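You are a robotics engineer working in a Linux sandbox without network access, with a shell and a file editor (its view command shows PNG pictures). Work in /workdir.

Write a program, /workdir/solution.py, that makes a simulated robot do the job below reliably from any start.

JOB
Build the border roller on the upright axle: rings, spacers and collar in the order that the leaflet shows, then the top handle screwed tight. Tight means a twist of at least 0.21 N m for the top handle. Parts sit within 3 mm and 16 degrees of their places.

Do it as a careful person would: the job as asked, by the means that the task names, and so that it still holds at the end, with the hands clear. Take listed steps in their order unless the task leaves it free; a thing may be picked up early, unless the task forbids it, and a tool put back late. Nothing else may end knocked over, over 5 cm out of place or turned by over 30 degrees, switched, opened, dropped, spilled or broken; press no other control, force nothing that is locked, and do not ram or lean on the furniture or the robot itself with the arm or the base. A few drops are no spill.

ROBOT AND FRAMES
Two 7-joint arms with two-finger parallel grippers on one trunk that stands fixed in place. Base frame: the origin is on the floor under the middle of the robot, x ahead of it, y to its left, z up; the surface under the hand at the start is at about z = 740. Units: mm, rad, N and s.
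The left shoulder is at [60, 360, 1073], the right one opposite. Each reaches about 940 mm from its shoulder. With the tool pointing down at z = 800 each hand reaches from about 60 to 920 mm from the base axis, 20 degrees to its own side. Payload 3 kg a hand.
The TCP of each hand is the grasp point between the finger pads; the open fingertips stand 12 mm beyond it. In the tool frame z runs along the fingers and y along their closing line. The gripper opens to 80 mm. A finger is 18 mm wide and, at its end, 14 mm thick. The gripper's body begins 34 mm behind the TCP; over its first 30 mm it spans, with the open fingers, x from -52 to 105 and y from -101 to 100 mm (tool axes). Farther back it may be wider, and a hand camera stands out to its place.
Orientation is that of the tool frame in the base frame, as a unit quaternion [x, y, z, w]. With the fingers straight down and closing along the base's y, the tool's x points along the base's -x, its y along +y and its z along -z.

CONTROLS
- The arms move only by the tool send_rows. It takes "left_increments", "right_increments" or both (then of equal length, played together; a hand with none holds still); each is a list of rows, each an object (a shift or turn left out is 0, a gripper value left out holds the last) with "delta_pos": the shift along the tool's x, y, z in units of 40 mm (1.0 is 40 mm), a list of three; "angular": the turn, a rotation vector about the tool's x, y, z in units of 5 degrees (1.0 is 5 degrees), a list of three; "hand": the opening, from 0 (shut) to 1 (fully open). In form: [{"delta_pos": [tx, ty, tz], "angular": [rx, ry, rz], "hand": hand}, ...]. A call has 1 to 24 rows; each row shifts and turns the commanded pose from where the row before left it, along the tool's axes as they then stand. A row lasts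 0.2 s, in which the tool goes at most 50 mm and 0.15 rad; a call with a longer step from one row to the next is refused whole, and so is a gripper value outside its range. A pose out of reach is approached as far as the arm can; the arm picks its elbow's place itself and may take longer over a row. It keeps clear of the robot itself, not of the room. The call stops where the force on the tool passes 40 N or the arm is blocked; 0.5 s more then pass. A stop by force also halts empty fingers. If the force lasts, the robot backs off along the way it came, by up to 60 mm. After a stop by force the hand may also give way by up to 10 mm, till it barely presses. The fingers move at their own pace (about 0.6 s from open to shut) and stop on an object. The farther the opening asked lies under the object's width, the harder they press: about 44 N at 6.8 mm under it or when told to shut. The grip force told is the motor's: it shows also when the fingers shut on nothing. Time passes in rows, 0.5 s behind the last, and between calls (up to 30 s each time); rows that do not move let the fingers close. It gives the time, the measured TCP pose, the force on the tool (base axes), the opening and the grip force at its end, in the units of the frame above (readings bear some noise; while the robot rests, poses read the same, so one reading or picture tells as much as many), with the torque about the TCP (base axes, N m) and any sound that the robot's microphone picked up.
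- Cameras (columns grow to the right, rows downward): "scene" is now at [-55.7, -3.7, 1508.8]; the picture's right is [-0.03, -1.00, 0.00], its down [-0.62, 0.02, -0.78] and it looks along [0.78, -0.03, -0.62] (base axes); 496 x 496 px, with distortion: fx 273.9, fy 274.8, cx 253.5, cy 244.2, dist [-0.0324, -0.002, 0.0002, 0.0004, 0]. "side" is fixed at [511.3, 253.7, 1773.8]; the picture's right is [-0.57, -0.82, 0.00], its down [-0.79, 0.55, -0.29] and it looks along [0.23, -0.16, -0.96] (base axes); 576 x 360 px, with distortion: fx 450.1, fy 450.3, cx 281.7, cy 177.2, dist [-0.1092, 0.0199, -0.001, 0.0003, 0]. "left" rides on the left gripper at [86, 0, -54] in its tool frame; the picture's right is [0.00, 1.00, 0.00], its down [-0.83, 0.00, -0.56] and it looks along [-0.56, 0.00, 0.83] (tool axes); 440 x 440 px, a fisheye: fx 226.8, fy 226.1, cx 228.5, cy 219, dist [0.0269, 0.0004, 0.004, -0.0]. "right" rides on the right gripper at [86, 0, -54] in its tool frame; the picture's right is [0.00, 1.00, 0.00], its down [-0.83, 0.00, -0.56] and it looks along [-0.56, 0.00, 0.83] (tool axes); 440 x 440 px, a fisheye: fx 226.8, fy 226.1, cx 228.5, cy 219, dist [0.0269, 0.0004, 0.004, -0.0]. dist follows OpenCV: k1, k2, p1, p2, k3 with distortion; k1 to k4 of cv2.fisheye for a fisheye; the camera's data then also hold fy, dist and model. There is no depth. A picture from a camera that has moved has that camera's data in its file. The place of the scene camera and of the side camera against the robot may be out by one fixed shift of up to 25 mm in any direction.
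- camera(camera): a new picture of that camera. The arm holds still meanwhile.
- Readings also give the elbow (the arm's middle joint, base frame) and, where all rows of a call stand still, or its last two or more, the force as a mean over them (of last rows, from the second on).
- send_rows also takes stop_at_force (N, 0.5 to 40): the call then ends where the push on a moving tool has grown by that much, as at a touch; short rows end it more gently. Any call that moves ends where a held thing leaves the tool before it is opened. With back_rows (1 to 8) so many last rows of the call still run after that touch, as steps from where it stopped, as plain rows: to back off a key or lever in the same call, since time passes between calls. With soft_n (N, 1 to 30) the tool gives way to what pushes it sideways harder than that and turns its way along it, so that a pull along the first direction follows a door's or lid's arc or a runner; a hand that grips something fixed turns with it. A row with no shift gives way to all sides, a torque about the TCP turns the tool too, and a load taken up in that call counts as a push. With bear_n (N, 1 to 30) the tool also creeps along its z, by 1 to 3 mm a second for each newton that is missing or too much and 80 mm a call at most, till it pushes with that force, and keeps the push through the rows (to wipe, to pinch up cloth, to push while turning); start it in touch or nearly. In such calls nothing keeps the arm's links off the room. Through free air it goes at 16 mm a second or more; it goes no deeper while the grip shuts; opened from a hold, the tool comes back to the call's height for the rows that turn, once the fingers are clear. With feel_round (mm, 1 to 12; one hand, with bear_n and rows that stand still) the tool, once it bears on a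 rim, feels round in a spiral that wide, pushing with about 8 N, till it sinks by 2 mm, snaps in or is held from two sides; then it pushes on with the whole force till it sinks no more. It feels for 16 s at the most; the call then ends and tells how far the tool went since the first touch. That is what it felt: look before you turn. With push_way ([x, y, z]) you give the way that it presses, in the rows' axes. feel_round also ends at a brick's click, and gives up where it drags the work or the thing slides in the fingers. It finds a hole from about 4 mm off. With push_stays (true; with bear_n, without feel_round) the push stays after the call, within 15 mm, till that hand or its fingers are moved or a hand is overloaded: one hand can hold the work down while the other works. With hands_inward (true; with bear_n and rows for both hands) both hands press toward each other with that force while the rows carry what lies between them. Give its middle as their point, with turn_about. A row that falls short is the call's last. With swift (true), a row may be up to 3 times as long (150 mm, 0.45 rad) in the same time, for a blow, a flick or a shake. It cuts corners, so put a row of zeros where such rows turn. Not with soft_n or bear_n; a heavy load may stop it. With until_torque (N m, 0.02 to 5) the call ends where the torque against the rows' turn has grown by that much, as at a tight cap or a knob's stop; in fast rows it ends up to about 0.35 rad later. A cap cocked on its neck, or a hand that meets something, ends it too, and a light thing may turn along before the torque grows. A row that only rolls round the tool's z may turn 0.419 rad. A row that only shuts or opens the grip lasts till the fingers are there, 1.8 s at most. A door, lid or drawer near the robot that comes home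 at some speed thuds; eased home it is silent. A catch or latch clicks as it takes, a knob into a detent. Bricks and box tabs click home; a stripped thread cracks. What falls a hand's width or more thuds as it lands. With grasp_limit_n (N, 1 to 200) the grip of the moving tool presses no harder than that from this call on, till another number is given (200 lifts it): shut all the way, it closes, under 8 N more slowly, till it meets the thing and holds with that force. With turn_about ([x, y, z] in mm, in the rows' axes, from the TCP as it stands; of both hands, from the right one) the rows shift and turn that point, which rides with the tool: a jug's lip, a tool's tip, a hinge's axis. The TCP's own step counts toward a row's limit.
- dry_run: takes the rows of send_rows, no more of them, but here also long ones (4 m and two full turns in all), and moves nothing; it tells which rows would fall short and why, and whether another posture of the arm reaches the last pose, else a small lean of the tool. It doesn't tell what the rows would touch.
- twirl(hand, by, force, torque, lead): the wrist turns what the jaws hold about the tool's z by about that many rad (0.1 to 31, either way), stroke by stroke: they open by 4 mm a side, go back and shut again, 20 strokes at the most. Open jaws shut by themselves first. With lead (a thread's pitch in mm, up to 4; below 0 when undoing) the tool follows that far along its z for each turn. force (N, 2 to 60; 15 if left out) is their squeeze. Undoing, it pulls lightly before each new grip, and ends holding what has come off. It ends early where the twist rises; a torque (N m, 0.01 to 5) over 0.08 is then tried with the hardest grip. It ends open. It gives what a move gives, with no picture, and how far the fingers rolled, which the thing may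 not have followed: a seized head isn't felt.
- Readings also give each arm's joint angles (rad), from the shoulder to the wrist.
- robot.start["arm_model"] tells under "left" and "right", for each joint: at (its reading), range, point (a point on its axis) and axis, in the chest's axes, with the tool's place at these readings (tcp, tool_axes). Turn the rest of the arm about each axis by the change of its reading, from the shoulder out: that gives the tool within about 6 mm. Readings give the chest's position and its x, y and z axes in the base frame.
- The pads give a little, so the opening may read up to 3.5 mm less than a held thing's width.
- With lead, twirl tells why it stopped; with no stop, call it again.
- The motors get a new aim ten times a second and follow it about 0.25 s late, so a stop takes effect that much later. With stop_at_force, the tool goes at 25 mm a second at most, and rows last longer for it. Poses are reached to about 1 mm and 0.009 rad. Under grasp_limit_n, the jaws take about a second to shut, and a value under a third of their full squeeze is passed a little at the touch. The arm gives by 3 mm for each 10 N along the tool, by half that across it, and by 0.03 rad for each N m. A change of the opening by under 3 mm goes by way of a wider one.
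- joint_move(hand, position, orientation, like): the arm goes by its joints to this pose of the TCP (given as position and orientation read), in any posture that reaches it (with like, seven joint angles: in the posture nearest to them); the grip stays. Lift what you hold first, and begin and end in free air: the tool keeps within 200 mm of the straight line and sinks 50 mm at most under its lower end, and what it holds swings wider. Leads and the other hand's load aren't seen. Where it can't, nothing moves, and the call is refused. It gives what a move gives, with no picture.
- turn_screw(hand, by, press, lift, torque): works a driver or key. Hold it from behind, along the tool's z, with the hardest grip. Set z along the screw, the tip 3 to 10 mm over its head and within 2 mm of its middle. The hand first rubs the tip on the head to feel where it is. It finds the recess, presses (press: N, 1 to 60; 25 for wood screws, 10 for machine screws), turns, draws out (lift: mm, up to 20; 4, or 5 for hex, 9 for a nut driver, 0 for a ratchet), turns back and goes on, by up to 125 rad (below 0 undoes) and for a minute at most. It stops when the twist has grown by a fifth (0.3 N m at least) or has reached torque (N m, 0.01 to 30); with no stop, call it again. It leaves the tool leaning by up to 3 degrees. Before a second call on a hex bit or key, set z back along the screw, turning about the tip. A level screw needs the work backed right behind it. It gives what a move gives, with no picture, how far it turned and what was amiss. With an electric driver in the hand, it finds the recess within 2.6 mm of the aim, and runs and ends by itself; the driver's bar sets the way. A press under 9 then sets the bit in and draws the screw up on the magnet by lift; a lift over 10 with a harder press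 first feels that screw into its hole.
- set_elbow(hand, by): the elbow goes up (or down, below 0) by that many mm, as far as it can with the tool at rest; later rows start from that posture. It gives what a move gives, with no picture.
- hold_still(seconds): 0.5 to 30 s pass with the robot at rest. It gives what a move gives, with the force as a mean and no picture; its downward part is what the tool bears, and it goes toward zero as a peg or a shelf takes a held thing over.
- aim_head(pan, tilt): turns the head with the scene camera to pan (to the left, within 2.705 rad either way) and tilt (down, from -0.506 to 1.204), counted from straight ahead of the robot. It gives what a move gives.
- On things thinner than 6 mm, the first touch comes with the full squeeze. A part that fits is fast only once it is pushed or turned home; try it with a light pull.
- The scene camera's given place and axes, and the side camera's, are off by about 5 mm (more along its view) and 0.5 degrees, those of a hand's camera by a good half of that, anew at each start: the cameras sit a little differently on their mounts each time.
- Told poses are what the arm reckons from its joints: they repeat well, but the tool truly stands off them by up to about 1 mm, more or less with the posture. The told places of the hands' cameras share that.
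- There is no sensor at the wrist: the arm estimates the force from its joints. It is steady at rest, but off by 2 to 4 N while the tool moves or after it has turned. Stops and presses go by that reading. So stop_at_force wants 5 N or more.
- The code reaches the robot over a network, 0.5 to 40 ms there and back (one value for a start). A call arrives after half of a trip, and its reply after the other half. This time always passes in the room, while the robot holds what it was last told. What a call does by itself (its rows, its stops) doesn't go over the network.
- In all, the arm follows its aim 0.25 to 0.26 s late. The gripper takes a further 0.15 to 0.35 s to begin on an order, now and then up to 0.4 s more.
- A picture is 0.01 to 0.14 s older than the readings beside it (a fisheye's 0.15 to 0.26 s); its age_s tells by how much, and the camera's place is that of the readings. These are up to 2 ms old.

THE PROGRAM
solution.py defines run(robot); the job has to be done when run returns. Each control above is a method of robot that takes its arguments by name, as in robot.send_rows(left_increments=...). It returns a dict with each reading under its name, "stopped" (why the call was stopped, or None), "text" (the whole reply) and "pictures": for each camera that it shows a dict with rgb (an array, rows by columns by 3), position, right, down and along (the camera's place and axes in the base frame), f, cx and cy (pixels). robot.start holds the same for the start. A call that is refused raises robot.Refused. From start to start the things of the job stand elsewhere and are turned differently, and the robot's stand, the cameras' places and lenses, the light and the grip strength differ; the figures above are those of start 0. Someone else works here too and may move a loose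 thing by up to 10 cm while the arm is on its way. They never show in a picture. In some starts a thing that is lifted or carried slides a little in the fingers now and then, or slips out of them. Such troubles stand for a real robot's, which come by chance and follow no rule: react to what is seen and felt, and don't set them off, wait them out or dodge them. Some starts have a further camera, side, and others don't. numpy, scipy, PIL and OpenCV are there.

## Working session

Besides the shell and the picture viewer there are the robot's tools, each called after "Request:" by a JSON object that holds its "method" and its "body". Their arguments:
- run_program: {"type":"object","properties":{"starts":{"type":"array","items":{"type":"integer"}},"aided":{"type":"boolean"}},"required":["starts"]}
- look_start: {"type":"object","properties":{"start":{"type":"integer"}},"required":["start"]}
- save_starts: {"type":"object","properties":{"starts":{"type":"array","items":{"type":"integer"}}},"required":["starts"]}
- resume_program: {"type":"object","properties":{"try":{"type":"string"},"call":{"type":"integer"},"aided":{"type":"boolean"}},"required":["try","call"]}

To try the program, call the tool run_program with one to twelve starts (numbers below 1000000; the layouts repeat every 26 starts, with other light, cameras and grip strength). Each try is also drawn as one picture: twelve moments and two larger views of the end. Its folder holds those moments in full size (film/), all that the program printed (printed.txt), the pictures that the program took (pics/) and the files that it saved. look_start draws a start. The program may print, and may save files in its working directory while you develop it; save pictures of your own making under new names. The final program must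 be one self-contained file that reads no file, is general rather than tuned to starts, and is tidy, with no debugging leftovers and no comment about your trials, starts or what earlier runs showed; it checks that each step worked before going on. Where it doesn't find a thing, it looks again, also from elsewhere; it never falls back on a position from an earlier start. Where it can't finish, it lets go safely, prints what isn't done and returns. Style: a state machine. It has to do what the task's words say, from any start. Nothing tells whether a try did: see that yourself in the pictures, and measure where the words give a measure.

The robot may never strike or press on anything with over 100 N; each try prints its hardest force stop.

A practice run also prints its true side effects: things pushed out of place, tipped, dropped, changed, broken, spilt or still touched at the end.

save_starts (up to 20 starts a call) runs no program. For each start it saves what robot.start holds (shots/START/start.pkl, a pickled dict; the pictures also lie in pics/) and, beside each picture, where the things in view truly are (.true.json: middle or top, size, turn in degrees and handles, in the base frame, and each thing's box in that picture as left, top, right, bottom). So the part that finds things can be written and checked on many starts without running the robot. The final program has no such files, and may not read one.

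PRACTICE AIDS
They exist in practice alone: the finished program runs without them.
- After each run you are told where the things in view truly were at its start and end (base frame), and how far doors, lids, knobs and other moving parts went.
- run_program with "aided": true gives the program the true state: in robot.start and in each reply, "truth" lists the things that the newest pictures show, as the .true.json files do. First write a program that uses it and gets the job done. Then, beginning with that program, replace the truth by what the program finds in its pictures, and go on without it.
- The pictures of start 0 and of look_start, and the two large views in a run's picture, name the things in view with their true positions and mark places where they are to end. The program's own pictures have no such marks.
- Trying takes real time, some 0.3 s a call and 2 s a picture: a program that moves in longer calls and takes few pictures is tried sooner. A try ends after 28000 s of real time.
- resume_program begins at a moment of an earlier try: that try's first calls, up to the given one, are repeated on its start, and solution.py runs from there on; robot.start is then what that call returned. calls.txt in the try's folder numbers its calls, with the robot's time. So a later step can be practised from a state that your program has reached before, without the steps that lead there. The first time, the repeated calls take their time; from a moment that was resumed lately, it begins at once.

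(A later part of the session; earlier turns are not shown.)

```bash
cd /workdir && cat src/a_head.py src/b_geom.py src/c_view.py src/d_parts.py
```

```text
"""Builds the border roller on its upright axle, in the order that the leaflet shows.

Lengths are in mm and angles in rad. A hand's stance is (x, y, z, heading, lean): its TCP, the side
on which its camera stands out, and how far the fingers tip that way. A thing's pose is
(x, y, z, yaw, tilt about x, tilt about y) of the middle of its upper face.
"""
import itertools
from collections import Counter, namedtuple

import cv2
import numpy as np
from scipy.spatial.transform import Rotation

TABLE_Z, TABLE_XS, TABLE_YS = 740.0, (540, 1050), (-560, 520)
SHOULDER = {'left': np.array([60.0, 360.0, 1073.0]), 'right': np.array([60.0, -360.0, 1073.0])}
MIRROR = {'left': 1.0, 'right': -1.0}
UPPER_ARM, FOREARM, FOREARM_SKEW = 326.6, 392.8, 0.2116
WRIST_BACK, WRIST_ASIDE = 207.0, 88.0
PITCH_LIMIT, ROLL_LIMITS = -0.55, (-3.62, 2.05)

Kind = namedtuple('Kind', 'name radius height count')
BLACK, BLUE, RED, GREEN, YELLOW = (Kind(colour + ' ring', 25.0, 12.0, 1)
                                   for colour in ('black', 'blue', 'red', 'green', 'yellow'))
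SHORT, LONG = Kind('short brown spacer', 16.0, 9.0, 2), Kind('long white spacer', 16.0, 15.0, 2)
COLLAR, HANDLE = Kind('brass collar', 19.0, 9.0, 1), Kind('top handle', 16.0, 66.0, 1)
DISCS = (BLACK, BLUE, RED, GREEN, YELLOW, SHORT, LONG, COLLAR)
BORE, BEVEL = 6.65, 0.25
WHITE_LINE = (-4.0, -8.0)
HANDLE_FLAT, FERRULE = 12.0, 18.0
FLANGE_Z, HEX_END_Z, TIP_Z = TABLE_Z + 76, TABLE_Z + 190, TABLE_Z + 207
SIXTH, DEGREE = np.pi / 3, np.pi / 180
UP = np.array([0.0, 0.0, 1.0])


# ---------------------------------------------------------------- reach and clearance

def rot_z(angle):
    c, s = np.cos(angle), np.sin(angle)
    return np.array([[c, -s, 0.0], [s, c, 0.0], [0.0, 0.0, 1.0]])


def heading_vector(heading):
    return np.array([np.cos(heading), np.sin(heading), 0.0])


def wrap(angle, period=2 * np.pi):
    return (angle + period / 2) % period - period / 2


def tool_axes(heading, lean):
    """Tool axes (columns) with the camera towards `heading` and the fingers leaning that way."""
    c, s = np.cos(lean), np.sin(lean)
    return rot_z(heading) @ np.array([[c, 0.0, s], [0.0, -1.0, 0.0], [s, 0.0, -c]])


def bearing(side, point):
    """Direction of a point as seen from the shoulder."""
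    return np.arctan2(point[1] - SHOULDER[side][1], point[0] - SHOULDER[side][0])


def posture(side, stance):
    """The easiest arm posture for a stance as (strain, wrist, elbow); out of reach the strain is infinite.

    Headings are not wrapped: they count the turns of the last joint.
    """
    point, (heading, lean) = stance[:3], stance[3:]
    axes, mirror = tool_axes(heading, lean), MIRROR[side]
    roll = mirror * (heading - bearing(side, point)) - np.pi + np.linspace(-1.5, 1.5, 61)
    link = np.cos(roll)[:, None] * axes[:, 0] + mirror * np.sin(roll)[:, None] * axes[:, 1]
    wrist = point - WRIST_BACK * axes[:, 2] + WRIST_ASIDE * link
    span = np.linalg.norm(wrist - SHOULDER[side], axis=1)
    along = (wrist - SHOULDER[side]) / span[:, None]
    fold = np.arccos(np.clip((FOREARM ** 2 + span ** 2 - UPPER_ARM ** 2) / (2 * FOREARM * span), -1, 1))
    ahead, aside = along @ axes[:, 2], -(along * link).sum(1)
    ratio = np.cos(fold + FOREARM_SKEW) / np.hypot(ahead, aside)
    pitch = np.arctan2(aside, ahead) - np.arccos(np.clip(ratio, -1, 1))
    forearm = np.cos(pitch)[:, None] * axes[:, 2] - np.sin(pitch)[:, None] * link
    outward = along * (forearm * along).sum(1)[:, None] - forearm
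    outward /= np.linalg.norm(outward, axis=1)[:, None] + 1e-9
    swivel = np.arccos(np.clip(outward[:, 2] / np.hypot(along[:, 0], along[:, 1]), -1, 1))
    slack = UPPER_ARM + FOREARM - span
    fits = ((ratio < 1) & (slack > 0) & (swivel < 1.0) & (pitch > PITCH_LIMIT)
            & (roll > ROLL_LIMITS[0]) & (roll < ROLL_LIMITS[1]))
    if not fits.any():
        return np.inf, None, None
    strain = (4 * swivel ** 2 + 3 * np.exp(-np.maximum(slack, 0) / 10) + 2 * np.exp((PITCH_LIMIT - pitch) / 0.15)
              + 2 * np.exp((ROLL_LIMITS[0] - roll) / 0.15) + 2 * np.exp((roll - ROLL_LIMITS[1]) / 0.15))
    k = np.argmin(np.where(fits, strain, np.inf))
    elbow = wrist[k] + FOREARM * (np.sin(fold[k]) * outward[k] - np.cos(fold[k]) * along[k])
    return strain[k], wrist[k], elbow


def box_skin(xs, ys, zs, step=10.0):
    """Points on the faces of a box."""
    ticks = [np.linspace(a, b, int(np.ceil((b - a) / step)) + 1) for a, b in (xs, ys, zs)]
    points = np.stack(np.meshgrid(*ticks), -1).reshape(-1, 3)
    return points[((points == points.min(0)) | (points == points.max(0))).any(1)]


def finger_skin(opening):
    """Points on both fingers, in the tool frame."""
    inner = opening / 2
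    finger = np.vstack([box_skin((-9, 9), (inner, inner + 14), (-8, 12), 6),
                        box_skin((-10, 10), (inner + 8, inner + 27), (-34, -12), 8)])
    return np.vstack([finger, finger * [1, -1, 1]])


# The gripper's body, its plug, the camera and its bracket, as spans along the tool's x, y and z.
HAND_BOXES = np.array([[(-21, 21), (-101, 101), (-60, -34)], [(-27, 27), (-101, 101), (-110, -60)],
                       [(-18, 18), (-105, 105), (-150, -110)], [(-40, 40), (-40, 40), (-240, -100)],
                       [(-52, -28), (-18, 18), (-82, -45)], [(76, 110), (-16, 16), (-85, -50)],
                       [(28, 76), (-8, 8), (-100, -70)]], float)
HAND_SKIN = np.vstack([box_skin(*box, 10 if box[2, 1] > -55 else 20) for box in HAND_BOXES])


def lowest_over_axle(lean, ahead):
    """How low the TCP may go with the axle between the fingers and `ahead` of it, the hand clear of the tip."""
    zs = np.arange(TIP_Z, FLANGE_Z, -2.0)
    radii, lowest = np.where(zs > HEX_END_Z, 4.0, 7.0), TIP_Z
    while lowest > FLANGE_Z:
        axle = (ahead * heading_vector(0) + (zs - lowest + 2)[:, None] * UP) @ tool_axes(0, lean)
        outside = np.maximum(HAND_BOXES[..., 0] - axle[:, None], axle[:, None] - HAND_BOXES[..., 1]).clip(0)
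        if (np.linalg.norm(outside, axis=2).min(1) - radii).min() < 1.5:
            break
        lowest -= 2
    return lowest


class Obstacles:
    """Upright posts (x, y, radius, top) and the leaflet, each with all the room below it."""

    def __init__(self, posts, leaflet):
        self.posts, self.leaflet = np.array(posts, float).reshape(-1, 4), leaflet

    def gap(self, points):
        """How far the nearest of some points is from the obstacles."""
        aside = np.hypot(points[:, None, 0] - self.posts[:, 0], points[:, None, 1] - self.posts[:, 1])
        aside, above = aside - self.posts[:, 2], points[:, None, 2] - self.posts[:, 3]
        gap = np.where((aside > 0) & (above > 0), np.hypot(aside, above), np.maximum(aside, above)).min(initial=1e3)
        return gap if self.leaflet is None else min(gap, leaflet_gap(self.leaflet, points).min())

    def room(self, side, stance, opening):
        """The least room round the fingers, and round the hand and forearm, at a stance."""
        point, axes = stance[:3], tool_axes(*stance[3:])
        skin = point + HAND_SKIN @ axes.T
        fingers, hand = self.gap(point + finger_skin(opening) @ axes.T), min(self.gap(skin), skin[:, 2].min() - TABLE_Z)
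        strain, wrist, elbow = posture(side, stance)
        if strain == np.inf:
            return fingers, hand
        limb = wrist + np.linspace(0, 0.8, 9)[:, None] * (elbow - wrist)
        inward = MIRROR[side] * np.cross(wrist - elbow, UP)
        inward /= np.linalg.norm(inward)
        return fingers, min(hand, self.gap(np.vstack([limb + k * inward for k in (-15, 30, 80)])) - 62)


# ---------------------------------------------------------------- pictures and edges

def edge_field(image, blur=0.9):
    """Edges as complex numbers: twice the angle of their normal, with a strength from 0 to 1."""
    smooth = cv2.GaussianBlur(image, (0, 0), blur)
    gradient = cv2.Sobel(smooth, -1, 1, 0, scale=0.125) + 1j * cv2.Sobel(smooth, -1, 0, 1, scale=0.125)
    field = (gradient ** 2).sum(2)
    strength = np.sqrt(np.abs(field)) + 1e-6
    nearby = cv2.GaussianBlur(cv2.dilate(strength, np.ones((3, 3))), (0, 0), 1.0)
    return field / strength / (nearby + 4.0)


def sample(image, pixels):
    """Values of an image at an array of (column, row) places; zero outside it."""
    flat = np.asarray(pixels, np.float32).reshape(-1, 2)
    padded = np.zeros((-(-len(flat) // 1024) * 1024, 2), np.float32)
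    padded[:len(flat)] = flat
    values = cv2.remap(image, padded.reshape(-1, 1024, 2), None, cv2.INTER_LINEAR)
    return values.reshape(len(padded), -1)[:len(flat)].reshape(pixels.shape[:-1] + image.shape[2:])


class View:
    """A picture of a hand's fisheye camera, whose true place is `shift` (its own axes) off the told one."""

    def __init__(self, picture, shift, point, axes, opening):
        self.picture, self.image = picture, picture['rgb'].astype(np.float32)
        self.axes = np.array([picture[name] for name in ('right', 'down', 'along')])
        self.eye = np.array(picture['position']) + shift @ self.axes
        self.clear = self.free_of_hand(point, axes, opening)
        edges = edge_field(self.image)
        self.edges = np.dstack([edges.real, edges.imag]).astype(np.float32)

    def project(self, points):
        lens, local = self.picture, (points - self.eye) @ self.axes.T
        aside = np.hypot(local[..., 0], local[..., 1]) + 1e-9
        angle = np.arctan2(aside, local[..., 2])
        scale = angle * np.polyval([*lens['dist'][::-1], 1.0], angle ** 2) / aside
        return local[..., :2] * scale[..., None] * [lens['f'], lens['fy']] + [lens['cx'], lens['cy']]

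    def free_of_hand(self, point, axes, opening):
        """A mask of the pixels that show the room and not the hand or the rim of the lens."""
        rows, columns = self.image.shape[:2]
        mask = np.zeros((rows, columns), np.uint8)
        cv2.circle(mask, (int(self.picture['cx']), int(self.picture['cy'])), int(1.08 * self.picture['f']), 1, -1)
        rim = self.project(point + np.linspace([21, -101, -33], [21, 101, -33], 15) @ axes.T)
        cv2.fillPoly(mask, [np.int32([[0, rim[0, 1]], *rim, [columns, rim[-1, 1]], [columns, rows], [0, rows]])], 0)
        for finger in np.split(finger_skin(opening), 2):
            for piece in (finger[finger[:, 2] > -10], finger[finger[:, 2] < -5]):
                cv2.fillConvexPoly(mask, cv2.convexHull(np.int32(self.project(point + piece @ axes.T))), 0)
        return mask.astype(np.float32)

    def shows(self, points):
        return sample(self.clear, self.project(points)) > 0.5

    def colours(self, points):
        return sample(self.image, self.project(points))

    def edge_match(self, outline, poses):
        """For each pose and each piece of an outline, how well an edge of the picture runs along it."""
        ends = self.project(place(outline.reshape(-1, 3), poses)).reshape(len(poses), -1, 2, 2)
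        run = (ends[:, :, 1] - ends[:, :, 0]) @ [1, 1j] + 1e-9
        return -((sample(self.edges, ends.mean(2)) @ [1, 1j]) * np.conj(run) / run).real

    def matcher(self, outline):
        return lambda poses: self.edge_match(outline, poses).mean(1)


def turns_of(poses):
    tilts = Rotation.from_rotvec(np.column_stack([poses[:, 4:6], np.zeros(len(poses))]))
    return (tilts * Rotation.from_rotvec(poses[:, 3:4] * [0, 0, 1])).as_matrix()


def place(points, poses):
    """Points of a thing's own frame in the base frame, for each of its poses."""
    return points @ turns_of(poses).transpose(0, 2, 1) + poses[:, None, :3]


def pose_at(x, y, z, yaw=0.0):
    return np.array([x, y, z, yaw, 0.0, 0.0])


def line(start, end, count):
    """An outline is an array of short pieces, each with two ends."""
    ends = np.linspace(start, end, count + 1)
    return np.stack([ends[:-1], ends[1:]], 1)


def polyline(corners, count):
    """Straight edges from corner to corner, without the corners themselves."""
    corners = np.array(corners, float)
    return np.vstack([line(a + (b - a) / 10, b + (a - b) / 10, count) for a, b in zip(corners, corners[1:])])


def circle(radius, z, count):
    angles = np.linspace(0, 2 * np.pi, count + 1)
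    reach = radius / np.cos(np.pi / count)
    ends = np.column_stack([reach * np.cos(angles), reach * np.sin(angles), np.full(count + 1, z)])
    return np.stack([ends[:-1], ends[1:]], 1)


def hexagon(flat, z, count=6):
    """The sides of a hexagon whose flats lie `flat` from its middle, one of them towards +x."""
    side = line([flat, -0.5 * flat, z], [flat, 0.5 * flat, z], count)
    return np.vstack([side @ rot_z(k * SIXTH).T for k in range(6)])


def climb(score, pose, steps, rounds=5):
    """The best pose near a first one, by a pattern search along `steps` that halves them each round."""
    moves = np.array(list(itertools.product((0, -1, 1), repeat=len(steps)))) @ np.array(steps)
    for _ in range(rounds):
        for _ in range(8):
            scores = score(pose + moves)
            best = np.argmax(scores)
            pose = pose + moves[best]
            if best == 0:
                break
        moves = moves / 2
    return pose, scores[best]


def best_of(score, pose, *ranges):
    """The best pose on a grid round a first one; each range is a step and a count to either side."""
    counts = np.array(list(itertools.product(*(range(-count, count + 1) for _, count in ranges))))
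    poses = pose + counts @ np.array([step for step, _ in ranges])
    return poses[np.argmax(np.concatenate([score(poses[k:k + 2000]) for k in range(0, len(poses), 2000)]))]


ALONG_X, ALONG_Y, ALONG_Z, YAW, TILT_X, TILT_Y = np.eye(6)


def camera_shift(view, point, axes, opening):
    """How far a camera sits off its assumed place, from where its own finger pads show; and the fit."""
    inner, outer = opening / 2 + 1, opening / 2 + 8.9
    pad = polyline([[9.3, inner, 8.7], [9.3, outer, 8.7], [9.3, outer, -5.3],
                    [-9.9, outer, -5.3], [-9.9, inner, -5.3]], 8)
    outline = np.vstack([pad, pad * [1, -1, 1]]) @ axes.T
    right, down, along = np.hstack([view.axes, np.zeros((3, 3))])
    score = view.matcher(outline)
    pose = best_of(score, pose_at(*point), (0.9 * right, 11), (0.9 * down, 11), (3 * along, 4))
    pose, fit = climb(score, pose, [0.4 * right, 0.4 * down, along], 4)
    return view.axes @ (point - pose[:3]), fit


# ---------------------------------------------------------------- rings, spacers and collar

def disc_outline(kind, eye, pose):
    """The edges of a disc that can be seen from `eye`: all of its upper face and some of its lower."""
    eye = (eye - pose[:3]) @ turns_of(pose[None])[0]

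    def off_axis(pieces):
        middles = pieces.mean(1)
        through = middles + (eye - middles) * kind.height / (eye[2] + kind.height)
        return np.hypot(through[:, 0], through[:, 1])

    foot, bore = circle(kind.radius, -kind.height, 24), hexagon(BORE, -kind.height, 3)
    return np.vstack([circle(kind.radius - BEVEL, 0, 60), hexagon(BORE, 0),
                      foot[off_axis(foot) > kind.radius + 1], bore[off_axis(bore) < BORE - 0.7]])


def fit_disc(view, kind, pose, reach=5.0, loose=()):
    """The pose of a disc near a first one and how well it fits; `loose` adds steps to x, y and yaw."""
    rims = np.vstack([circle(kind.radius - BEVEL, 0, 36), circle(1.05 * BORE, 0, 12)])
    pixel = np.linalg.norm(pose[:3] - view.eye) / view.picture['f']
    count = int(np.ceil(reach / pixel))
    pose = best_of(view.matcher(rims), pose,
                   (pixel * ALONG_X, count), (pixel * ALONG_Y, count))
    steps = [pixel * ALONG_X, pixel * ALONG_Y, *loose]
    pose, _ = climb(view.matcher(rims), pose, steps, 2)
    pose = best_of(view.matcher(hexagon(BORE, 0)), pose,
                   (SIXTH / 15 * YAW, 7), (0.5 * pixel * ALONG_X, 1), (0.5 * pixel * ALONG_Y, 1))
    outline = disc_outline(kind, view.eye, pose)
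    return climb(view.matcher(outline), pose, np.array([*steps, 0.1 * YAW]) / 2, 4)


# A part's colour against the table round it: log of green, of red over green and of blue over green.
# None stands for the bare table.
TINTS = {BLACK: [(-1.04, -0.06, 0.19)], BLUE: [(-0.35, -0.58, 0.62)], RED: [(-0.75, 0.82, 0.0)],
         GREEN: [(-0.15, -0.68, -0.38)], YELLOW: [(0.05, 0.08, -1.0), (0.05, 0.0, -0.6)],
         SHORT: [(-0.6, 0.28, -0.12)], LONG: [(0.3, -0.11, 0.16)],
         COLLAR: [(-0.3, 0.15, -0.7), (0.1, 0.05, -0.55), (0.3, -0.1, -0.2), (0.39, -0.18, 0.25)],
         HANDLE: [(-0.4, 0.16, -0.33), (-0.65, 0.22, -0.33)], None: [(0.0, 0.0, 0.0)]}


def tint_gap(kind, colour, table, shade=0.0):
    """How far a colour is from that of a kind of part, which may lie in so much shade."""
    ratio = np.log((colour + 8) / (table + 8))
    offs = [(ratio - ratio[..., 1:2] * [1, 0, 1])[..., [1, 0, 2]] - known for known in TINTS[kind]]
    return np.min([np.linalg.norm((off - np.clip(off, [-shade, 0, 0], 0)) * [0.5, 1, 0.8], axis=-1) for off in offs], 0)


def median_colour(view, pose, radii, z):
    points = place(np.vstack([circle(radius, z, 24)[:, 0] for radius in radii]), pose[None])[0]
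    points = points[view.shows(points)]
    return np.median(view.colours(points), 0) if len(points) else np.zeros(3)


def disc_tint_gap(view, kind, pose):
    return tint_gap(kind, median_colour(view, pose, np.linspace(10, kind.radius - 3.5, 3), 0),
                    median_colour(view, pose, kind.radius + np.array([14, 20, 26]), -kind.height))


def peaks(scores, least, apart):
    """Rows and columns of the local maxima of a map, the highest first."""
    tops = np.argwhere((scores > least) & (scores == cv2.dilate(scores, np.ones((2 * apart + 1,) * 2))))
    return tops[np.argsort(-scores[tuple(tops.T)])]


def plan_of(view, z):
    """A level grid under the camera, about as fine as the picture: its cell, its points and their pixels."""
    cell = (view.eye[2] - TABLE_Z) / 240
    ticks = np.arange(-300, 301) * cell
    grid = np.stack(np.broadcast_arrays(view.eye[0] + ticks, view.eye[1] + ticks[:, None], z), -1)
    return cell, grid, view.project(grid)


def spot_discs(view):
    """Discs that lie flat on the table, as (merit, kind, pose), the best first."""
    cell, grid, pixels = plan_of(view, TABLE_Z + 11)
    field = edge_field(sample(view.image, pixels), 1.2) * sample(view.clear, pixels)
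    offsets = np.arange(-int(30 / cell), int(30 / cell) + 1) * cell
    spokes = offsets + 1j * offsets[:, None] + 1e-9

    def roundness(radius):
        weights = np.exp(-((np.abs(spokes) - radius) / cell) ** 2)
        kernel = weights / weights.sum() * spokes / np.conj(spokes)
        return cv2.filter2D(field.real, -1, kernel.real) + cv2.filter2D(field.imag, -1, kernel.imag)

    bore, sightings = cv2.dilate(roundness(1.05 * BORE), np.ones((3, 3))), []
    for radius in {kind.radius for kind in DISCS}:
        for row, column in peaks(0.65 * roundness(radius) + 0.35 * bore, 0.33, 5)[:14]:
            for kind in (kind for kind in DISCS if kind.radius == radius):
                sight = grid[row, column] - view.eye
                pose = pose_at(*(view.eye + sight * (TABLE_Z + kind.height - view.eye[2]) / sight[2]))
                if disc_tint_gap(view, kind, pose) < 0.35:
                    pose, fit = fit_disc(view, kind, pose, 2 * cell)
                    sightings.append((fit - 0.5 * disc_tint_gap(view, kind, pose), kind, pose))
    found = []
    for merit, kind, pose in sorted(sightings, key=lambda sighting: -sighting[0]):
        if merit > 0.3 and all(np.hypot(*(pose - other)[:2]) > 28 for _, _, other in found):
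            found.append((merit, kind, pose))
    return found


# ---------------------------------------------------------------- handle, holder and axle

def handle_outline(eye, pose):
    """The edges of the handle, a chamfered hexagon on a round ferrule, that can be seen from `eye`."""
    eye = (eye - pose[:3]) @ turns_of(pose[None])[0]
    low, corner = FERRULE - HANDLE.height, np.array([HANDLE_FLAT, HANDLE_FLAT * np.tan(SIXTH / 2), 0])
    facing = [eye @ heading_vector(k * SIXTH) > HANDLE_FLAT for k in range(7)]
    pieces = [hexagon(HANDLE_FLAT - 3.2, 0, 3), hexagon(HANDLE_FLAT, -3.2, 5),
              hexagon(HANDLE_FLAT, low, 4)[np.repeat(facing[:6], 4)]]
    pieces += [line(corner + [0, 0, -5], corner + [0, 0, low + 2], 10) @ rot_z(k * SIXTH).T
               for k in range(6) if facing[k] or facing[k + 1]]
    for z, limit in ((low, 0), (-HANDLE.height, HANDLE.radius ** 2)):
        rim = circle(HANDLE.radius, z, 36)
        pieces.append(rim[rim.mean(1)[:, :2] @ eye[:2] > limit])
    return np.vstack(pieces)


def outline_of(kind, eye, pose):
    return handle_outline(eye, pose) if kind == HANDLE else disc_outline(kind, eye, pose)


def handle_sketch(view):
    """A matcher for the standing handle that needs no yaw."""
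    rims = np.vstack([circle(HANDLE.radius, z - HANDLE.height, 16) for z in (0, FERRULE)])
    sketch = np.vstack([rims[rims.mean(1)[:, 0] > 0], circle(13, -3, 12),
                        *(line([0, y, -6], [0, y, -44], 7) for y in (-13, 13))])

    def score(poses):
        facing = poses.copy()
        facing[:, 3] = np.arctan2(view.eye[1] - poses[:, 1], view.eye[0] - poses[:, 0])
        return view.edge_match(sketch, facing).mean(1)
    return score


def fit_handle(view, pose, reach=5.0):
    """The pose of the standing handle near a first one, and how well it fits."""
    pixel = np.linalg.norm(pose[:3] - view.eye) / view.picture['f']
    count, fits = int(np.ceil(reach / pixel)), []
    for yaw in np.arange(10) * SIXTH / 10:
        score = view.matcher(handle_outline(view.eye, pose_at(*pose[:3], yaw)))
        first = best_of(score, pose_at(*pose[:3], yaw), (pixel * ALONG_X, count), (pixel * ALONG_Y, count))
        fits.append(climb(score, first, [pixel * ALONG_X / 2, pixel * ALONG_Y / 2, 0.03 * YAW], 3))
    return max(fits, key=lambda fit: fit[1])


def spot_handle(view):
    """What looks like the standing handle, as (merit, kind, pose), the best first."""
    grid, sightings = table_poses(TABLE_Z + HANDLE.height, 4.0), []
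    for spot in peaks(score_map(view, handle_sketch(view), grid, 1.4), 0.25, 3)[:30]:
        pose = grid[tuple(spot)]
        facing = np.arctan2(view.eye[1] - pose[1], view.eye[0] - pose[0])
        flank = np.array([pose[:3] + HANDLE_FLAT * heading_vector(facing + aside) - depth * UP
                          for aside in (-0.5, 0, 0.5) for depth in (15, 25, 35, 42)])
        gap = tint_gap(HANDLE, np.median(view.colours(flank), 0), median_colour(view, pose, (45, 55, 65), -HANDLE.height))
        if gap < 0.16:
            pose, fit = fit_handle(view, pose, 6.0)
            sightings.append((fit + 0.1 - gap, HANDLE, pose))
    return sorted(sightings, key=lambda sighting: -sighting[0])


def fit_held(view, kind, expected, across):
    """The pose of a thing between the fingers, where it can slide and swing about the level `across`."""
    ahead, swing = np.array([across[1], -across[0], 0, 0, 0, 0]), across[0] * TILT_X + across[1] * TILT_Y
    aside, sight = np.array([*across, 0, 0, 0]), np.array([*(expected[:3] - view.eye), 0, 0, 0])
    sight /= np.linalg.norm(sight)
    steps = np.array([0.3 * ahead, 0.3 * aside, 0.7 * sight, 0.02 * swing, 0.04 * YAW])

    def wary(pose):
        match = view.matcher(outline_of(kind, view.eye, pose))
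        return lambda poses: (match(poses) - 0.002 * np.linalg.norm((poses - expected)[:, :3], axis=1)
                              - 0.15 * np.linalg.norm((poses - expected)[:, 4:], axis=1))

    firsts = [expected + tilt * swing for tilt in np.arange(-5, 6) * 0.1]
    firsts = [best_of(wary(pose), pose, (0.7 * ahead, 17), (2 * sight, 5), (0.035 * swing, 1)) for pose in firsts]
    firsts = [expected] + sorted(firsts, key=lambda pose: -wary(pose)(pose[None])[0])[:3]
    pose, _ = max((climb(wary(pose), pose, steps, 2) for pose in firsts), key=lambda fit: fit[1])
    return climb(wary(pose), pose, steps / 2, 2)


def holder_outline():
    """The holder's plate with its two tabs, its boss and the axle's flange, in a frame on the table."""
    half = np.vstack([polyline([[12, 36, 6], [36, 36, 6], [36, 0, 6], [36, -36, 6], [12, -36, 6]], 5),
                      polyline([[12, 36, 4], [12, 58.3, 4], [-12, 58.3, 4], [-12, 36, 4]], 4)])
    return np.vstack([half, half * [-1, -1, 1], circle(32, 50, 16), circle(19.3, FLANGE_Z - TABLE_Z, 32)])


def on_table(point):
    return TABLE_XS[0] < point[0] < TABLE_XS[1] and TABLE_YS[0] < point[1] < TABLE_YS[1]


def table_poses(z, step):
    """A grid of upright poses over the part of the table that the arms reach."""
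    x, y = np.meshgrid(np.arange(*TABLE_XS, step), np.arange(*TABLE_YS, step))
    return np.stack([x, y, np.full_like(x, z), *np.zeros((3, *x.shape))], -1)


def score_map(view, score, grid, slant):
    """A score over those poses of a grid that the view shows at no more than a slant; zero elsewhere."""
    offsets = grid[..., :3] - view.eye
    inside = (np.hypot(offsets[..., 0], offsets[..., 1]) < -slant * offsets[..., 2]) & view.shows(grid[..., :3])
    scores = np.zeros(grid.shape[:2], np.float32)
    scores[inside] = np.concatenate([score(poses) for poses in np.array_split(grid[inside], 8) if len(poses)] or [[]])
    return scores


def find_holder(views):
    """The holder's pose and fit: a dark block on the table under a round flange."""
    grid, plate, around = table_poses(TABLE_Z, 6.0), circle(30, 6, 12)[:, 0], circle(80, 0, 12)[:, 0]

    def darkness(view):
        def score(poses):
            inner, outer = (np.log(view.colours(place(ring, poses)).sum(2) + 24) for ring in (plate, around))
            return np.clip(np.percentile(outer, 25, axis=1) - inner.mean(1), 0, 1)
        return score

    darks = sum(score_map(view, darkness(view), grid, 1.2) for view in views)
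    outline, fits = holder_outline(), []
    for spot in peaks(darks, 0.3, 6)[:3]:
        pose = grid[tuple(spot)]
        view = min((view for view in views if view.shows(pose[:3])), key=lambda view: np.hypot(*(view.eye - pose[:3])[:2]))
        pose = best_of(view.matcher(outline), pose, (2 * ALONG_X, 8), (2 * ALONG_Y, 8), (np.pi / 45 * YAW, 22))
        fits.append(climb(view.matcher(outline), pose, [ALONG_X, ALONG_Y, 0.02 * YAW], 4))
    return max(fits, key=lambda fit: fit[1], default=(None, 0.0))


def bore_yaw(view, pose):
    """The yaw of a disc, from the directions of the edges round its hexagonal bore."""
    ticks = np.arange(-11, 11.1, 0.25)
    spokes = ticks + 1j * ticks[:, None]
    face = view.colours(place(np.stack([spokes.real, spokes.imag, 0 * spokes.real], -1), pose[None]))
    gradient = cv2.Sobel(face, -1, 1, 0, ksize=5) + 1j * cv2.Sobel(face, -1, 0, 1, ksize=5)
    field = (gradient ** 2).sum(2)[np.abs(spokes) < 9.5]
    return pose[3] + np.angle((field ** 3 / (np.abs(field) + 1e-6) ** 2.25).sum()) / 6


def fit_tip(view, tip):
    """The pose of the axle's tip near a first one, seen from about straight above, and the fit."""
    score = view.matcher(np.vstack([circle(3.1, 0, 18), hexagon(5.9, HEX_END_Z - TIP_Z, 3)]))
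    pose = best_of(score, tip, (0.4 * ALONG_X, 10), (0.4 * ALONG_Y, 10))
    return climb(score, pose, [0.2 * ALONG_X, 0.2 * ALONG_Y], 2)


def fit_threaded(view, kind, tip, lowest):
    """The height of the upper face of a disc on the axle, no lower than `lowest`, and how well it fits."""
    score = view.matcher(circle(kind.radius - BEVEL, 0, 48))
    poses = [best_of(score, pose_at(*tip[:2], z), (0.5 * ALONG_X, 1), (0.5 * ALONG_Y, 1))
             for z in np.arange(lowest, TIP_Z + kind.height, 1.0)]
    fits = score(np.array(poses))
    return poses[np.argmax(fits)][2], fits.max()
```

```bash
cd /workdir && cat src/d_tumbled.py src/e_leaflet.py src/f_arm.py
```

```text
# ---------------------------------------------------------------- parts that have fallen over

def fallen_poses(kind, eye, lies):
    """Poses of a part for some lies, each turned about its own axis to face `eye`.

    A lie is x and y of the part's middle, the direction in which its axis tips, how far it does,
    and the height of the part's lowest point over the table.
    """
    x, y, way, tilt, lift = lies.T
    axes = np.column_stack([np.sin(tilt) * np.cos(way), np.sin(tilt) * np.sin(way), np.cos(tilt)])
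    z = TABLE_Z + lift + kind.radius * np.abs(np.sin(tilt)) + kind.height / 2 * np.abs(np.cos(tilt))
    poses = np.column_stack([np.column_stack([x, y, z]) + axes * kind.height / 2,
                             np.zeros(len(lies)), -tilt * np.sin(way), tilt * np.cos(way)])
    sights = np.einsum('ni,nij->nj', eye - poses[:, :3], turns_of(poses))
    poses[:, 3] = np.arctan2(sights[:, 1], sights[:, 0])
    return poses


def alike_and_bare(kind, colours, table):
    """Which colours are those of a kind of part, and which those of the bare table, lit or in shade."""
    alike = tint_gap(kind, colours, table, 0.6) < np.minimum(0.3, tint_gap(None, colours, table, 0.7))
    return alike, ~alike & (tint_gap(None, colours, table, 1.0) < 0.16)


def fallen_matcher(view, kind, table):
    """A score for lies, from a part's colour and the edges of its flank and of the end that faces the camera.

    Where a lie fits hardly better than resting upright on the table does, that wins.
    """
    radius, foot = kind.radius, -kind.height
    if kind == HANDLE:
        rims, bores = [circle(13, -3, 12), circle(radius, foot + FERRULE, 12), circle(radius, foot, 12)], []
        flank = np.vstack([line([0, 13, -6], [0, 13, -44], 9), line([0, radius, -50], [0, radius, foot], 4)])
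    else:
        rims = [circle(radius, z, 32) for z in (0, *(WHITE_LINE if kind == BLACK else ()), foot)]
        bores = [circle(1.05 * BORE, z, 8) for z in (0, foot)]
        flank = line([0, radius, -1.5], [0, radius, foot + 1.5], 5)
    near, far = ([rim[sign * rim.mean(1)[:, 0] > 0] for rim in rims] for sign in (1, -1))
    sides = np.vstack([flank, flank * [1, -1, 1], *near])
    upper, lower = np.vstack([far[0], *bores[:1]]), np.vstack([far[-1], *bores[1:]])
    skin = np.vstack([circle(flank[0, 0, 1], z, 12)[[-2, -1, 0, 1, 2], 0] for z in (0.15 * foot, 0.85 * foot)])
    alike = np.float32(alike_and_bare(kind, view.image, table)[0])

    def score(lies):
        poses = fallen_poses(kind, view.eye, lies)
        above = ((view.eye - poses[:, :3]) * turns_of(poses)[:, :, 2]).sum(1) > foot / 2
        end = np.where(above[:, None], view.edge_match(upper, poses), view.edge_match(lower, poses))
        edges = np.hstack([view.edge_match(sides, poses), end]).mean(1)
        colour = sample(alike, view.project(place(skin, poses))).mean(1)
        return edges + 0.2 * (colour - 0.6) + 0.07 * np.exp(-(lies[:, 3] / 0.12) ** 2 - (lies[:, 4] / 3) ** 2)
    return score


def fit_fallen(view, kind, middle, reach, slants):
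    """The pose of a fallen part near a first middle and one of some (way, tilt, lift), and how well it fits."""
    score = fallen_matcher(view, kind, median_colour(view, pose_at(*middle[:2], TABLE_Z), (45, 55, 65), 0))
    step = max(1.5, 1.5 * np.linalg.norm(middle - view.eye) / view.picture['f'])
    steps, count = np.diag([step, step, 0.1, 0.1, 0.0])[:3 if kind == HANDLE else 4], int(np.ceil(reach / step))
    lies = np.array([best_of(score, np.array([*middle[:2], *slant]), (steps[0], count), (steps[1], count))
                     for slant in slants])
    lie, fit = max((climb(score, lie, steps / 2, 3) for lie in lies[np.argsort(-score(lies))[:5]]),
                   key=lambda found: found[1])
    return fallen_poses(kind, view.eye, lie[None])[0], fit


def doubt(view, kind, pose):
    """What speaks against a sighting: a silhouette of another colour, or no bare table round it."""
    def silhouette(margin):
        rims = np.vstack([circle(kind.radius + margin, z, 16)[:, 0] for z in (margin, -kind.height - margin)])
        hull = cv2.convexHull(np.int32(view.project(place(rims, pose[None])[0]).round()))
        return cv2.fillConvexPoly(np.zeros_like(view.clear), hull, 1) > 0

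    inside, band = silhouette(-1), silhouette(10) & ~silhouette(3) & (view.clear > 0)
    if not inside.any() or not band.any() or view.clear[inside].mean() < 0.9:
        return 1.0
    table = np.percentile(view.image[band], 65, axis=0)
    alike, bare = alike_and_bare(kind, view.image[inside], table)[0], alike_and_bare(kind, view.image[band], table)[1]
    return max(0.0, 0.35 - alike.mean()) + 1.5 * (1 - bare.mean()) ** 2


def spot_fallen(view, kind, is_open):
    """Parts of a kind, however they have come to rest, at places that are `is_open`; as (merit, kind, pose)."""
    cell, grid, pixels = plan_of(view, TABLE_Z + kind.radius)
    colours, clear = sample(view.image, pixels), sample(view.clear, pixels) > 0.5
    coarse = np.where(clear[..., None], colours, np.median(colours[clear], 0))[::5, ::5].astype(np.uint8)
    table = cv2.resize(cv2.medianBlur(coarse, 2 * int(16 / cell) + 1), clear.shape).astype(np.float32)
    (alike, bare), size = alike_and_bare(kind, colours, table), max(kind.radius, kind.height / 2)
    outer, inner = (cv2.blur(np.float32(bare | ~clear), (2 * int(k * (size + 2) / cell) + 1,) * 2) for k in (2, 1))
    blobs = cv2.GaussianBlur(np.float32(alike & clear), (0, 0), size / 2 / cell) * np.clip(4 * outer - inner, 0, 3) ** 2
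    spots = [grid[tuple(spot)] for spot in peaks(blobs, 0.5, int(size / cell))[:30]]

    ways, sightings = np.arange(24) * np.pi / 12, []
    slants = [(way, np.pi / 2, 0.0) for way in ways]
    if kind != HANDLE:
        slants[12:] = [*itertools.product(ways[::2], (0.3, 0.65, 1.1), [0.0]), *((0.0, 0.0, z) for z in (0, 9, 12, 15))]
    for middle in [spot for spot in spots if is_open(spot)][:3]:
        pose, fit = fit_fallen(view, kind, middle, 0.6 * size, slants)
        sightings.append((fit - doubt(view, kind, pose) + (0.1 if kind == HANDLE else -0.04), kind, pose))
    return sightings


# ---------------------------------------------------------------- the leaflet

SHEET_HALF, SHEET_LENGTH, SHEET_LEAN, SHEET_DEPTH = 210.0, 303.0, 0.495, 195.0
DRAWING_AXIS, FIRST_ROW, ROW_PITCH = -105.0, 42.7, 20.8


def on_sheet(across, up):
    """Points of the leaflet's sheet, in a frame at the middle of its lower edge with x to the back."""
    across, up = np.broadcast_arrays(across, up)
    return np.stack([up * np.sin(SHEET_LEAN), -across, up * np.cos(SHEET_LEAN)], -1)


def sheet_border(inset):
    side, low, high = SHEET_HALF - inset, inset, SHEET_LENGTH - inset
    return on_sheet(np.array([-side, side, side, -side, -side]), np.array([low, low, high, high, low]))


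def find_leaflet(views):
    """The leaflet's pose and fit: a rectangle that is whiter than what lies round it."""
    inside, outside = (polyline(sheet_border(inset), 4).mean(1) for inset in (9, -9))
    whiteness = [np.dstack([np.log(cv2.GaussianBlur(view.image[..., 2], (0, 0), 1.5) + 8), view.clear]) for view in views]

    def contrast(poses):
        total = 0
        for view, white in zip(views, whiteness):
            a, b = (sample(white, view.project(place(points, poses))) for points in (inside, outside))
            total += (np.clip(a[..., 0] - b[..., 0], -0.2, 0.2) * a[..., 1] * b[..., 1]).sum(1)
        return total

    pose = best_of(contrast, pose_at(900, 0, TABLE_Z), (14 * ALONG_X, 15), (14 * ALONG_Y, 30), (0.07 * YAW, 9))
    outline = polyline(sheet_border(0), 20)
    seen = [(view, outline[view.shows(place(outline.mean(1), pose[None])[0])]) for view in views]

    def match(poses):
        return np.hstack([view.edge_match(pieces, poses) for view, pieces in seen if len(pieces)]).mean(1)

    pose = best_of(match, pose, (2.5 * ALONG_X, 5), (2.5 * ALONG_Y, 5), (0.012 * YAW, 5))
    return climb(match, pose, [ALONG_X, ALONG_Y, 0.005 * YAW], 2)


# Logarithm of each bar's colour over that of the paper.
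INKS = {BLACK: (-0.73, -0.73, -0.72), BLUE: (-0.6, -0.38, -0.1), RED: (-0.07, -0.48, -0.52),
        GREEN: (-0.35, -0.13, -0.3), YELLOW: (0.04, -0.05, -0.48), SHORT: (-0.47, -0.75, -0.95),
        LONG: (0.09, 0.13, 0.18), COLLAR: (-0.1, -0.29, -0.87)}


def read_order(view, leaflet):
    """The discs in the order of the drawing from the bottom up, or None if the picture leaves a doubt."""
    discs = [kind for kind in DISCS for _ in range(kind.count)]
    ups = FIRST_ROW + ROW_PITCH * np.arange(len(discs))[:, None, None] + np.array([-2.5, 0.0, 2.5])[:, None]

    def strip(across):
        points = place(on_sheet(DRAWING_AXIS + across, ups).reshape(len(discs), -1, 3), leaflet[None])
        return np.log(view.colours(points).mean(1) + 8) if view.shows(points).all() else None

    middle, ends, paper = (strip(np.concatenate([across, -across]) + offset) for across, offset in
                           ((np.arange(12, 23, 2.0), 0), (np.arange(33, 40, 1.5), 0), (np.arange(0, 12, 4.0), -68)))
    if middle is None or ends is None or paper is None:
        return None
    drawn = np.hstack([middle - paper, ends - paper])
    inks = np.array([[*INKS[kind], *np.multiply(INKS[kind], kind.radius > 20)] for kind in discs])
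    order = [discs[k] for k in np.linalg.norm(drawn[:, None] - inks, axis=2).argmin(1)]
    return order if sorted(order) == sorted(discs) else None


def leaflet_gap(leaflet, points):
    """How far points are from the leaflet and the room under it."""
    local = (points - leaflet[:3]) @ rot_z(leaflet[3])
    return np.max([np.abs(local[:, 1]) - SHEET_HALF, local[:, 0] - SHEET_DEPTH,
                   local[:, 2] - SHEET_LENGTH * np.cos(SHEET_LEAN),
                   local[:, 2] * np.sin(SHEET_LEAN) - local[:, 0] * np.cos(SHEET_LEAN)], 0)


# ---------------------------------------------------------------- the arms

def stance_at(point, heading, lean):
    return np.array([*point, heading, lean])


def raised(stance, height):
    return stance + np.array([0, 0, height, 0, 0])


def legs(start, goal, step, turn=0.14):
    """Stances along a straight line, the first left out, no more than a step and a turn apart."""
    count = int(np.ceil(max(1, np.linalg.norm((goal - start)[:3]) / step, np.hypot(*(goal - start)[3:]) / turn)))
    return np.linspace(start, goal, count + 1)[1:]


class Arm:
    """One arm. Rows count from the commanded pose, so that is what `stance` and `axes` keep."""

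    def __init__(self, robot, side):
        self.robot, self.side, self.mirror, self.reading = robot, side, MIRROR[side], robot.start
        self.camera_shifts = []
        self.adopt(bearing(side, self.told('position')) + self.mirror * (self.told('joint angles')[6] + np.pi))

    def told(self, name):
        return np.array(self.reading[f'{self.side}_{name}'])

    def measured(self):
        return self.told('position'), Rotation.from_quat(self.told('orientation')).as_matrix()

    @property
    def width(self):
        return float(self.told('gripper_width'))

    def actual(self, near=None):
        """The measured stance, with its heading within half a turn of `near` or of the commanded one."""
        (point, axes), near = self.measured(), self.stance[3] if near is None else near
        return stance_at(point, near + wrap(np.arctan2(axes[0, 1], -axes[1, 1]) - near), np.arctan2(axes[2, 0], -axes[2, 2]))

    def adopt(self, near):
        """Take the measured pose for the commanded one, as the robot does after a stop."""
        self.stance, self.axes = self.actual(near), self.measured()[1]

    def send(self, rows, **options):
        self.reading = self.robot.send_rows(**{self.side + '_increments': rows}, **options)
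        return not self.reading['stopped']

    def follow(self, stances, opening=None, touching=False, **stops):
        """Pass through some stances, a row each, and tell whether the hand got to the last."""
        for batch in np.array_split(stances, -(-len(stances) // 24)):
            rows, halfway = [], (self.stance[3] + batch[-1, 3]) / 2
            for stance in batch:
                axes = tool_axes(*stance[3:])
                rows.append({'delta_pos': ((stance - self.stance)[:3] @ self.axes / 40).tolist(),
                             'angular': (Rotation.from_matrix(self.axes.T @ axes).as_rotvec() / (5 * DEGREE)).tolist()})
                self.stance, self.axes = stance, axes
            if opening is not None:
                rows[0]['hand'] = opening / 80
            arrived = self.send(rows, **stops)
            lag = self.told('position') - self.stance[:3]
            if not arrived or (not touching and np.linalg.norm(lag) > 5):
                self.adopt(halfway)
                return False
        if not touching and not stops:
            self.stance = self.stance + np.array([*lag / 2, 0, 0])
        return True

    def move(self, stance, step=40.0, **options):
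        return self.follow(legs(self.stance, stance, step), **options)

    def feel(self, stance, step=3.0, force=7.0):
        """Go slowly, and stop at a touch."""
        return self.move(stance, step, stop_at_force=force)

    def rise_to(self, z):
        return self.move(raised(self.stance, max(0.0, z - self.stance[2])), 20.0)

    def grip(self, opening, **options):
        self.send([{'hand': opening / 80}], **options)

    def look(self):
        """A view of the hand's camera; the first ones with open fingers also tell how the camera sits."""
        self.reading = self.robot.hold_still(seconds=0.5)
        picture, hand = self.robot.camera(camera=self.side)['pictures'][self.side], (*self.measured(), self.width)
        if self.width > 78 and len(self.camera_shifts) < 7:
            shift, fit = camera_shift(View(picture, np.zeros(3), *hand), *hand)
            if fit > 0.55:
                self.camera_shifts.append(shift)
        return View(picture, np.median(self.camera_shifts or [np.zeros(3)], 0), *hand)

    def travel(self, goal, obstacles, floor=TIP_Z + 60, load=None, opening=None):
        """Go to a stance at a height of `floor`, rising on the way where something needs more room.

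        The wrist makes its large turns upright, at a place where it is free to. `load` is points of
        a held thing in the tool frame.
        """
        corners = [raised(self.stance, max(0.0, floor - self.stance[2]))]
        twists = [self.mirror * (stance[3] - bearing(self.side, stance)) for stance in (self.stance, goal)]
        if max(twists) > 100 * DEGREE and abs(twists[0] - twists[1]) > 60 * DEGREE:
            stage = np.array([700.0, self.mirror * 270.0, floor])
            corners += [stance_at(stage, bearing(self.side, stage) + self.mirror * twist, 0.0)
                        for twist in np.clip(twists, -10 * DEGREE, 280 * DEGREE)]
        corners.append(raised(goal, floor - goal[2]))
        step = 40.0 if load is None else 25.0

        def cramped(stance):
            fingers, hand = obstacles.room(self.side, stance, max(self.width, opening or 0))
            if load is not None:
                fingers = min(fingers, obstacles.gap(stance[:3] + load @ tool_axes(*stance[3:]).T))
            return min(fingers, hand) < 18

        way, extra = list(legs(self.stance, corners[0], 20.0)), 0.0
        for stance in np.vstack([legs(a, b, step) for a, b in zip(corners, corners[1:])]):
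            while stance[2] + extra < TIP_Z + 120 and cramped(raised(stance, extra)):
                extra += 20.0
                way.append(raised(way[-1], 20.0))
            way.append(raised(stance, extra))
        return self.follow(np.vstack([way, legs(way[-1], goal, step)]), opening)
```

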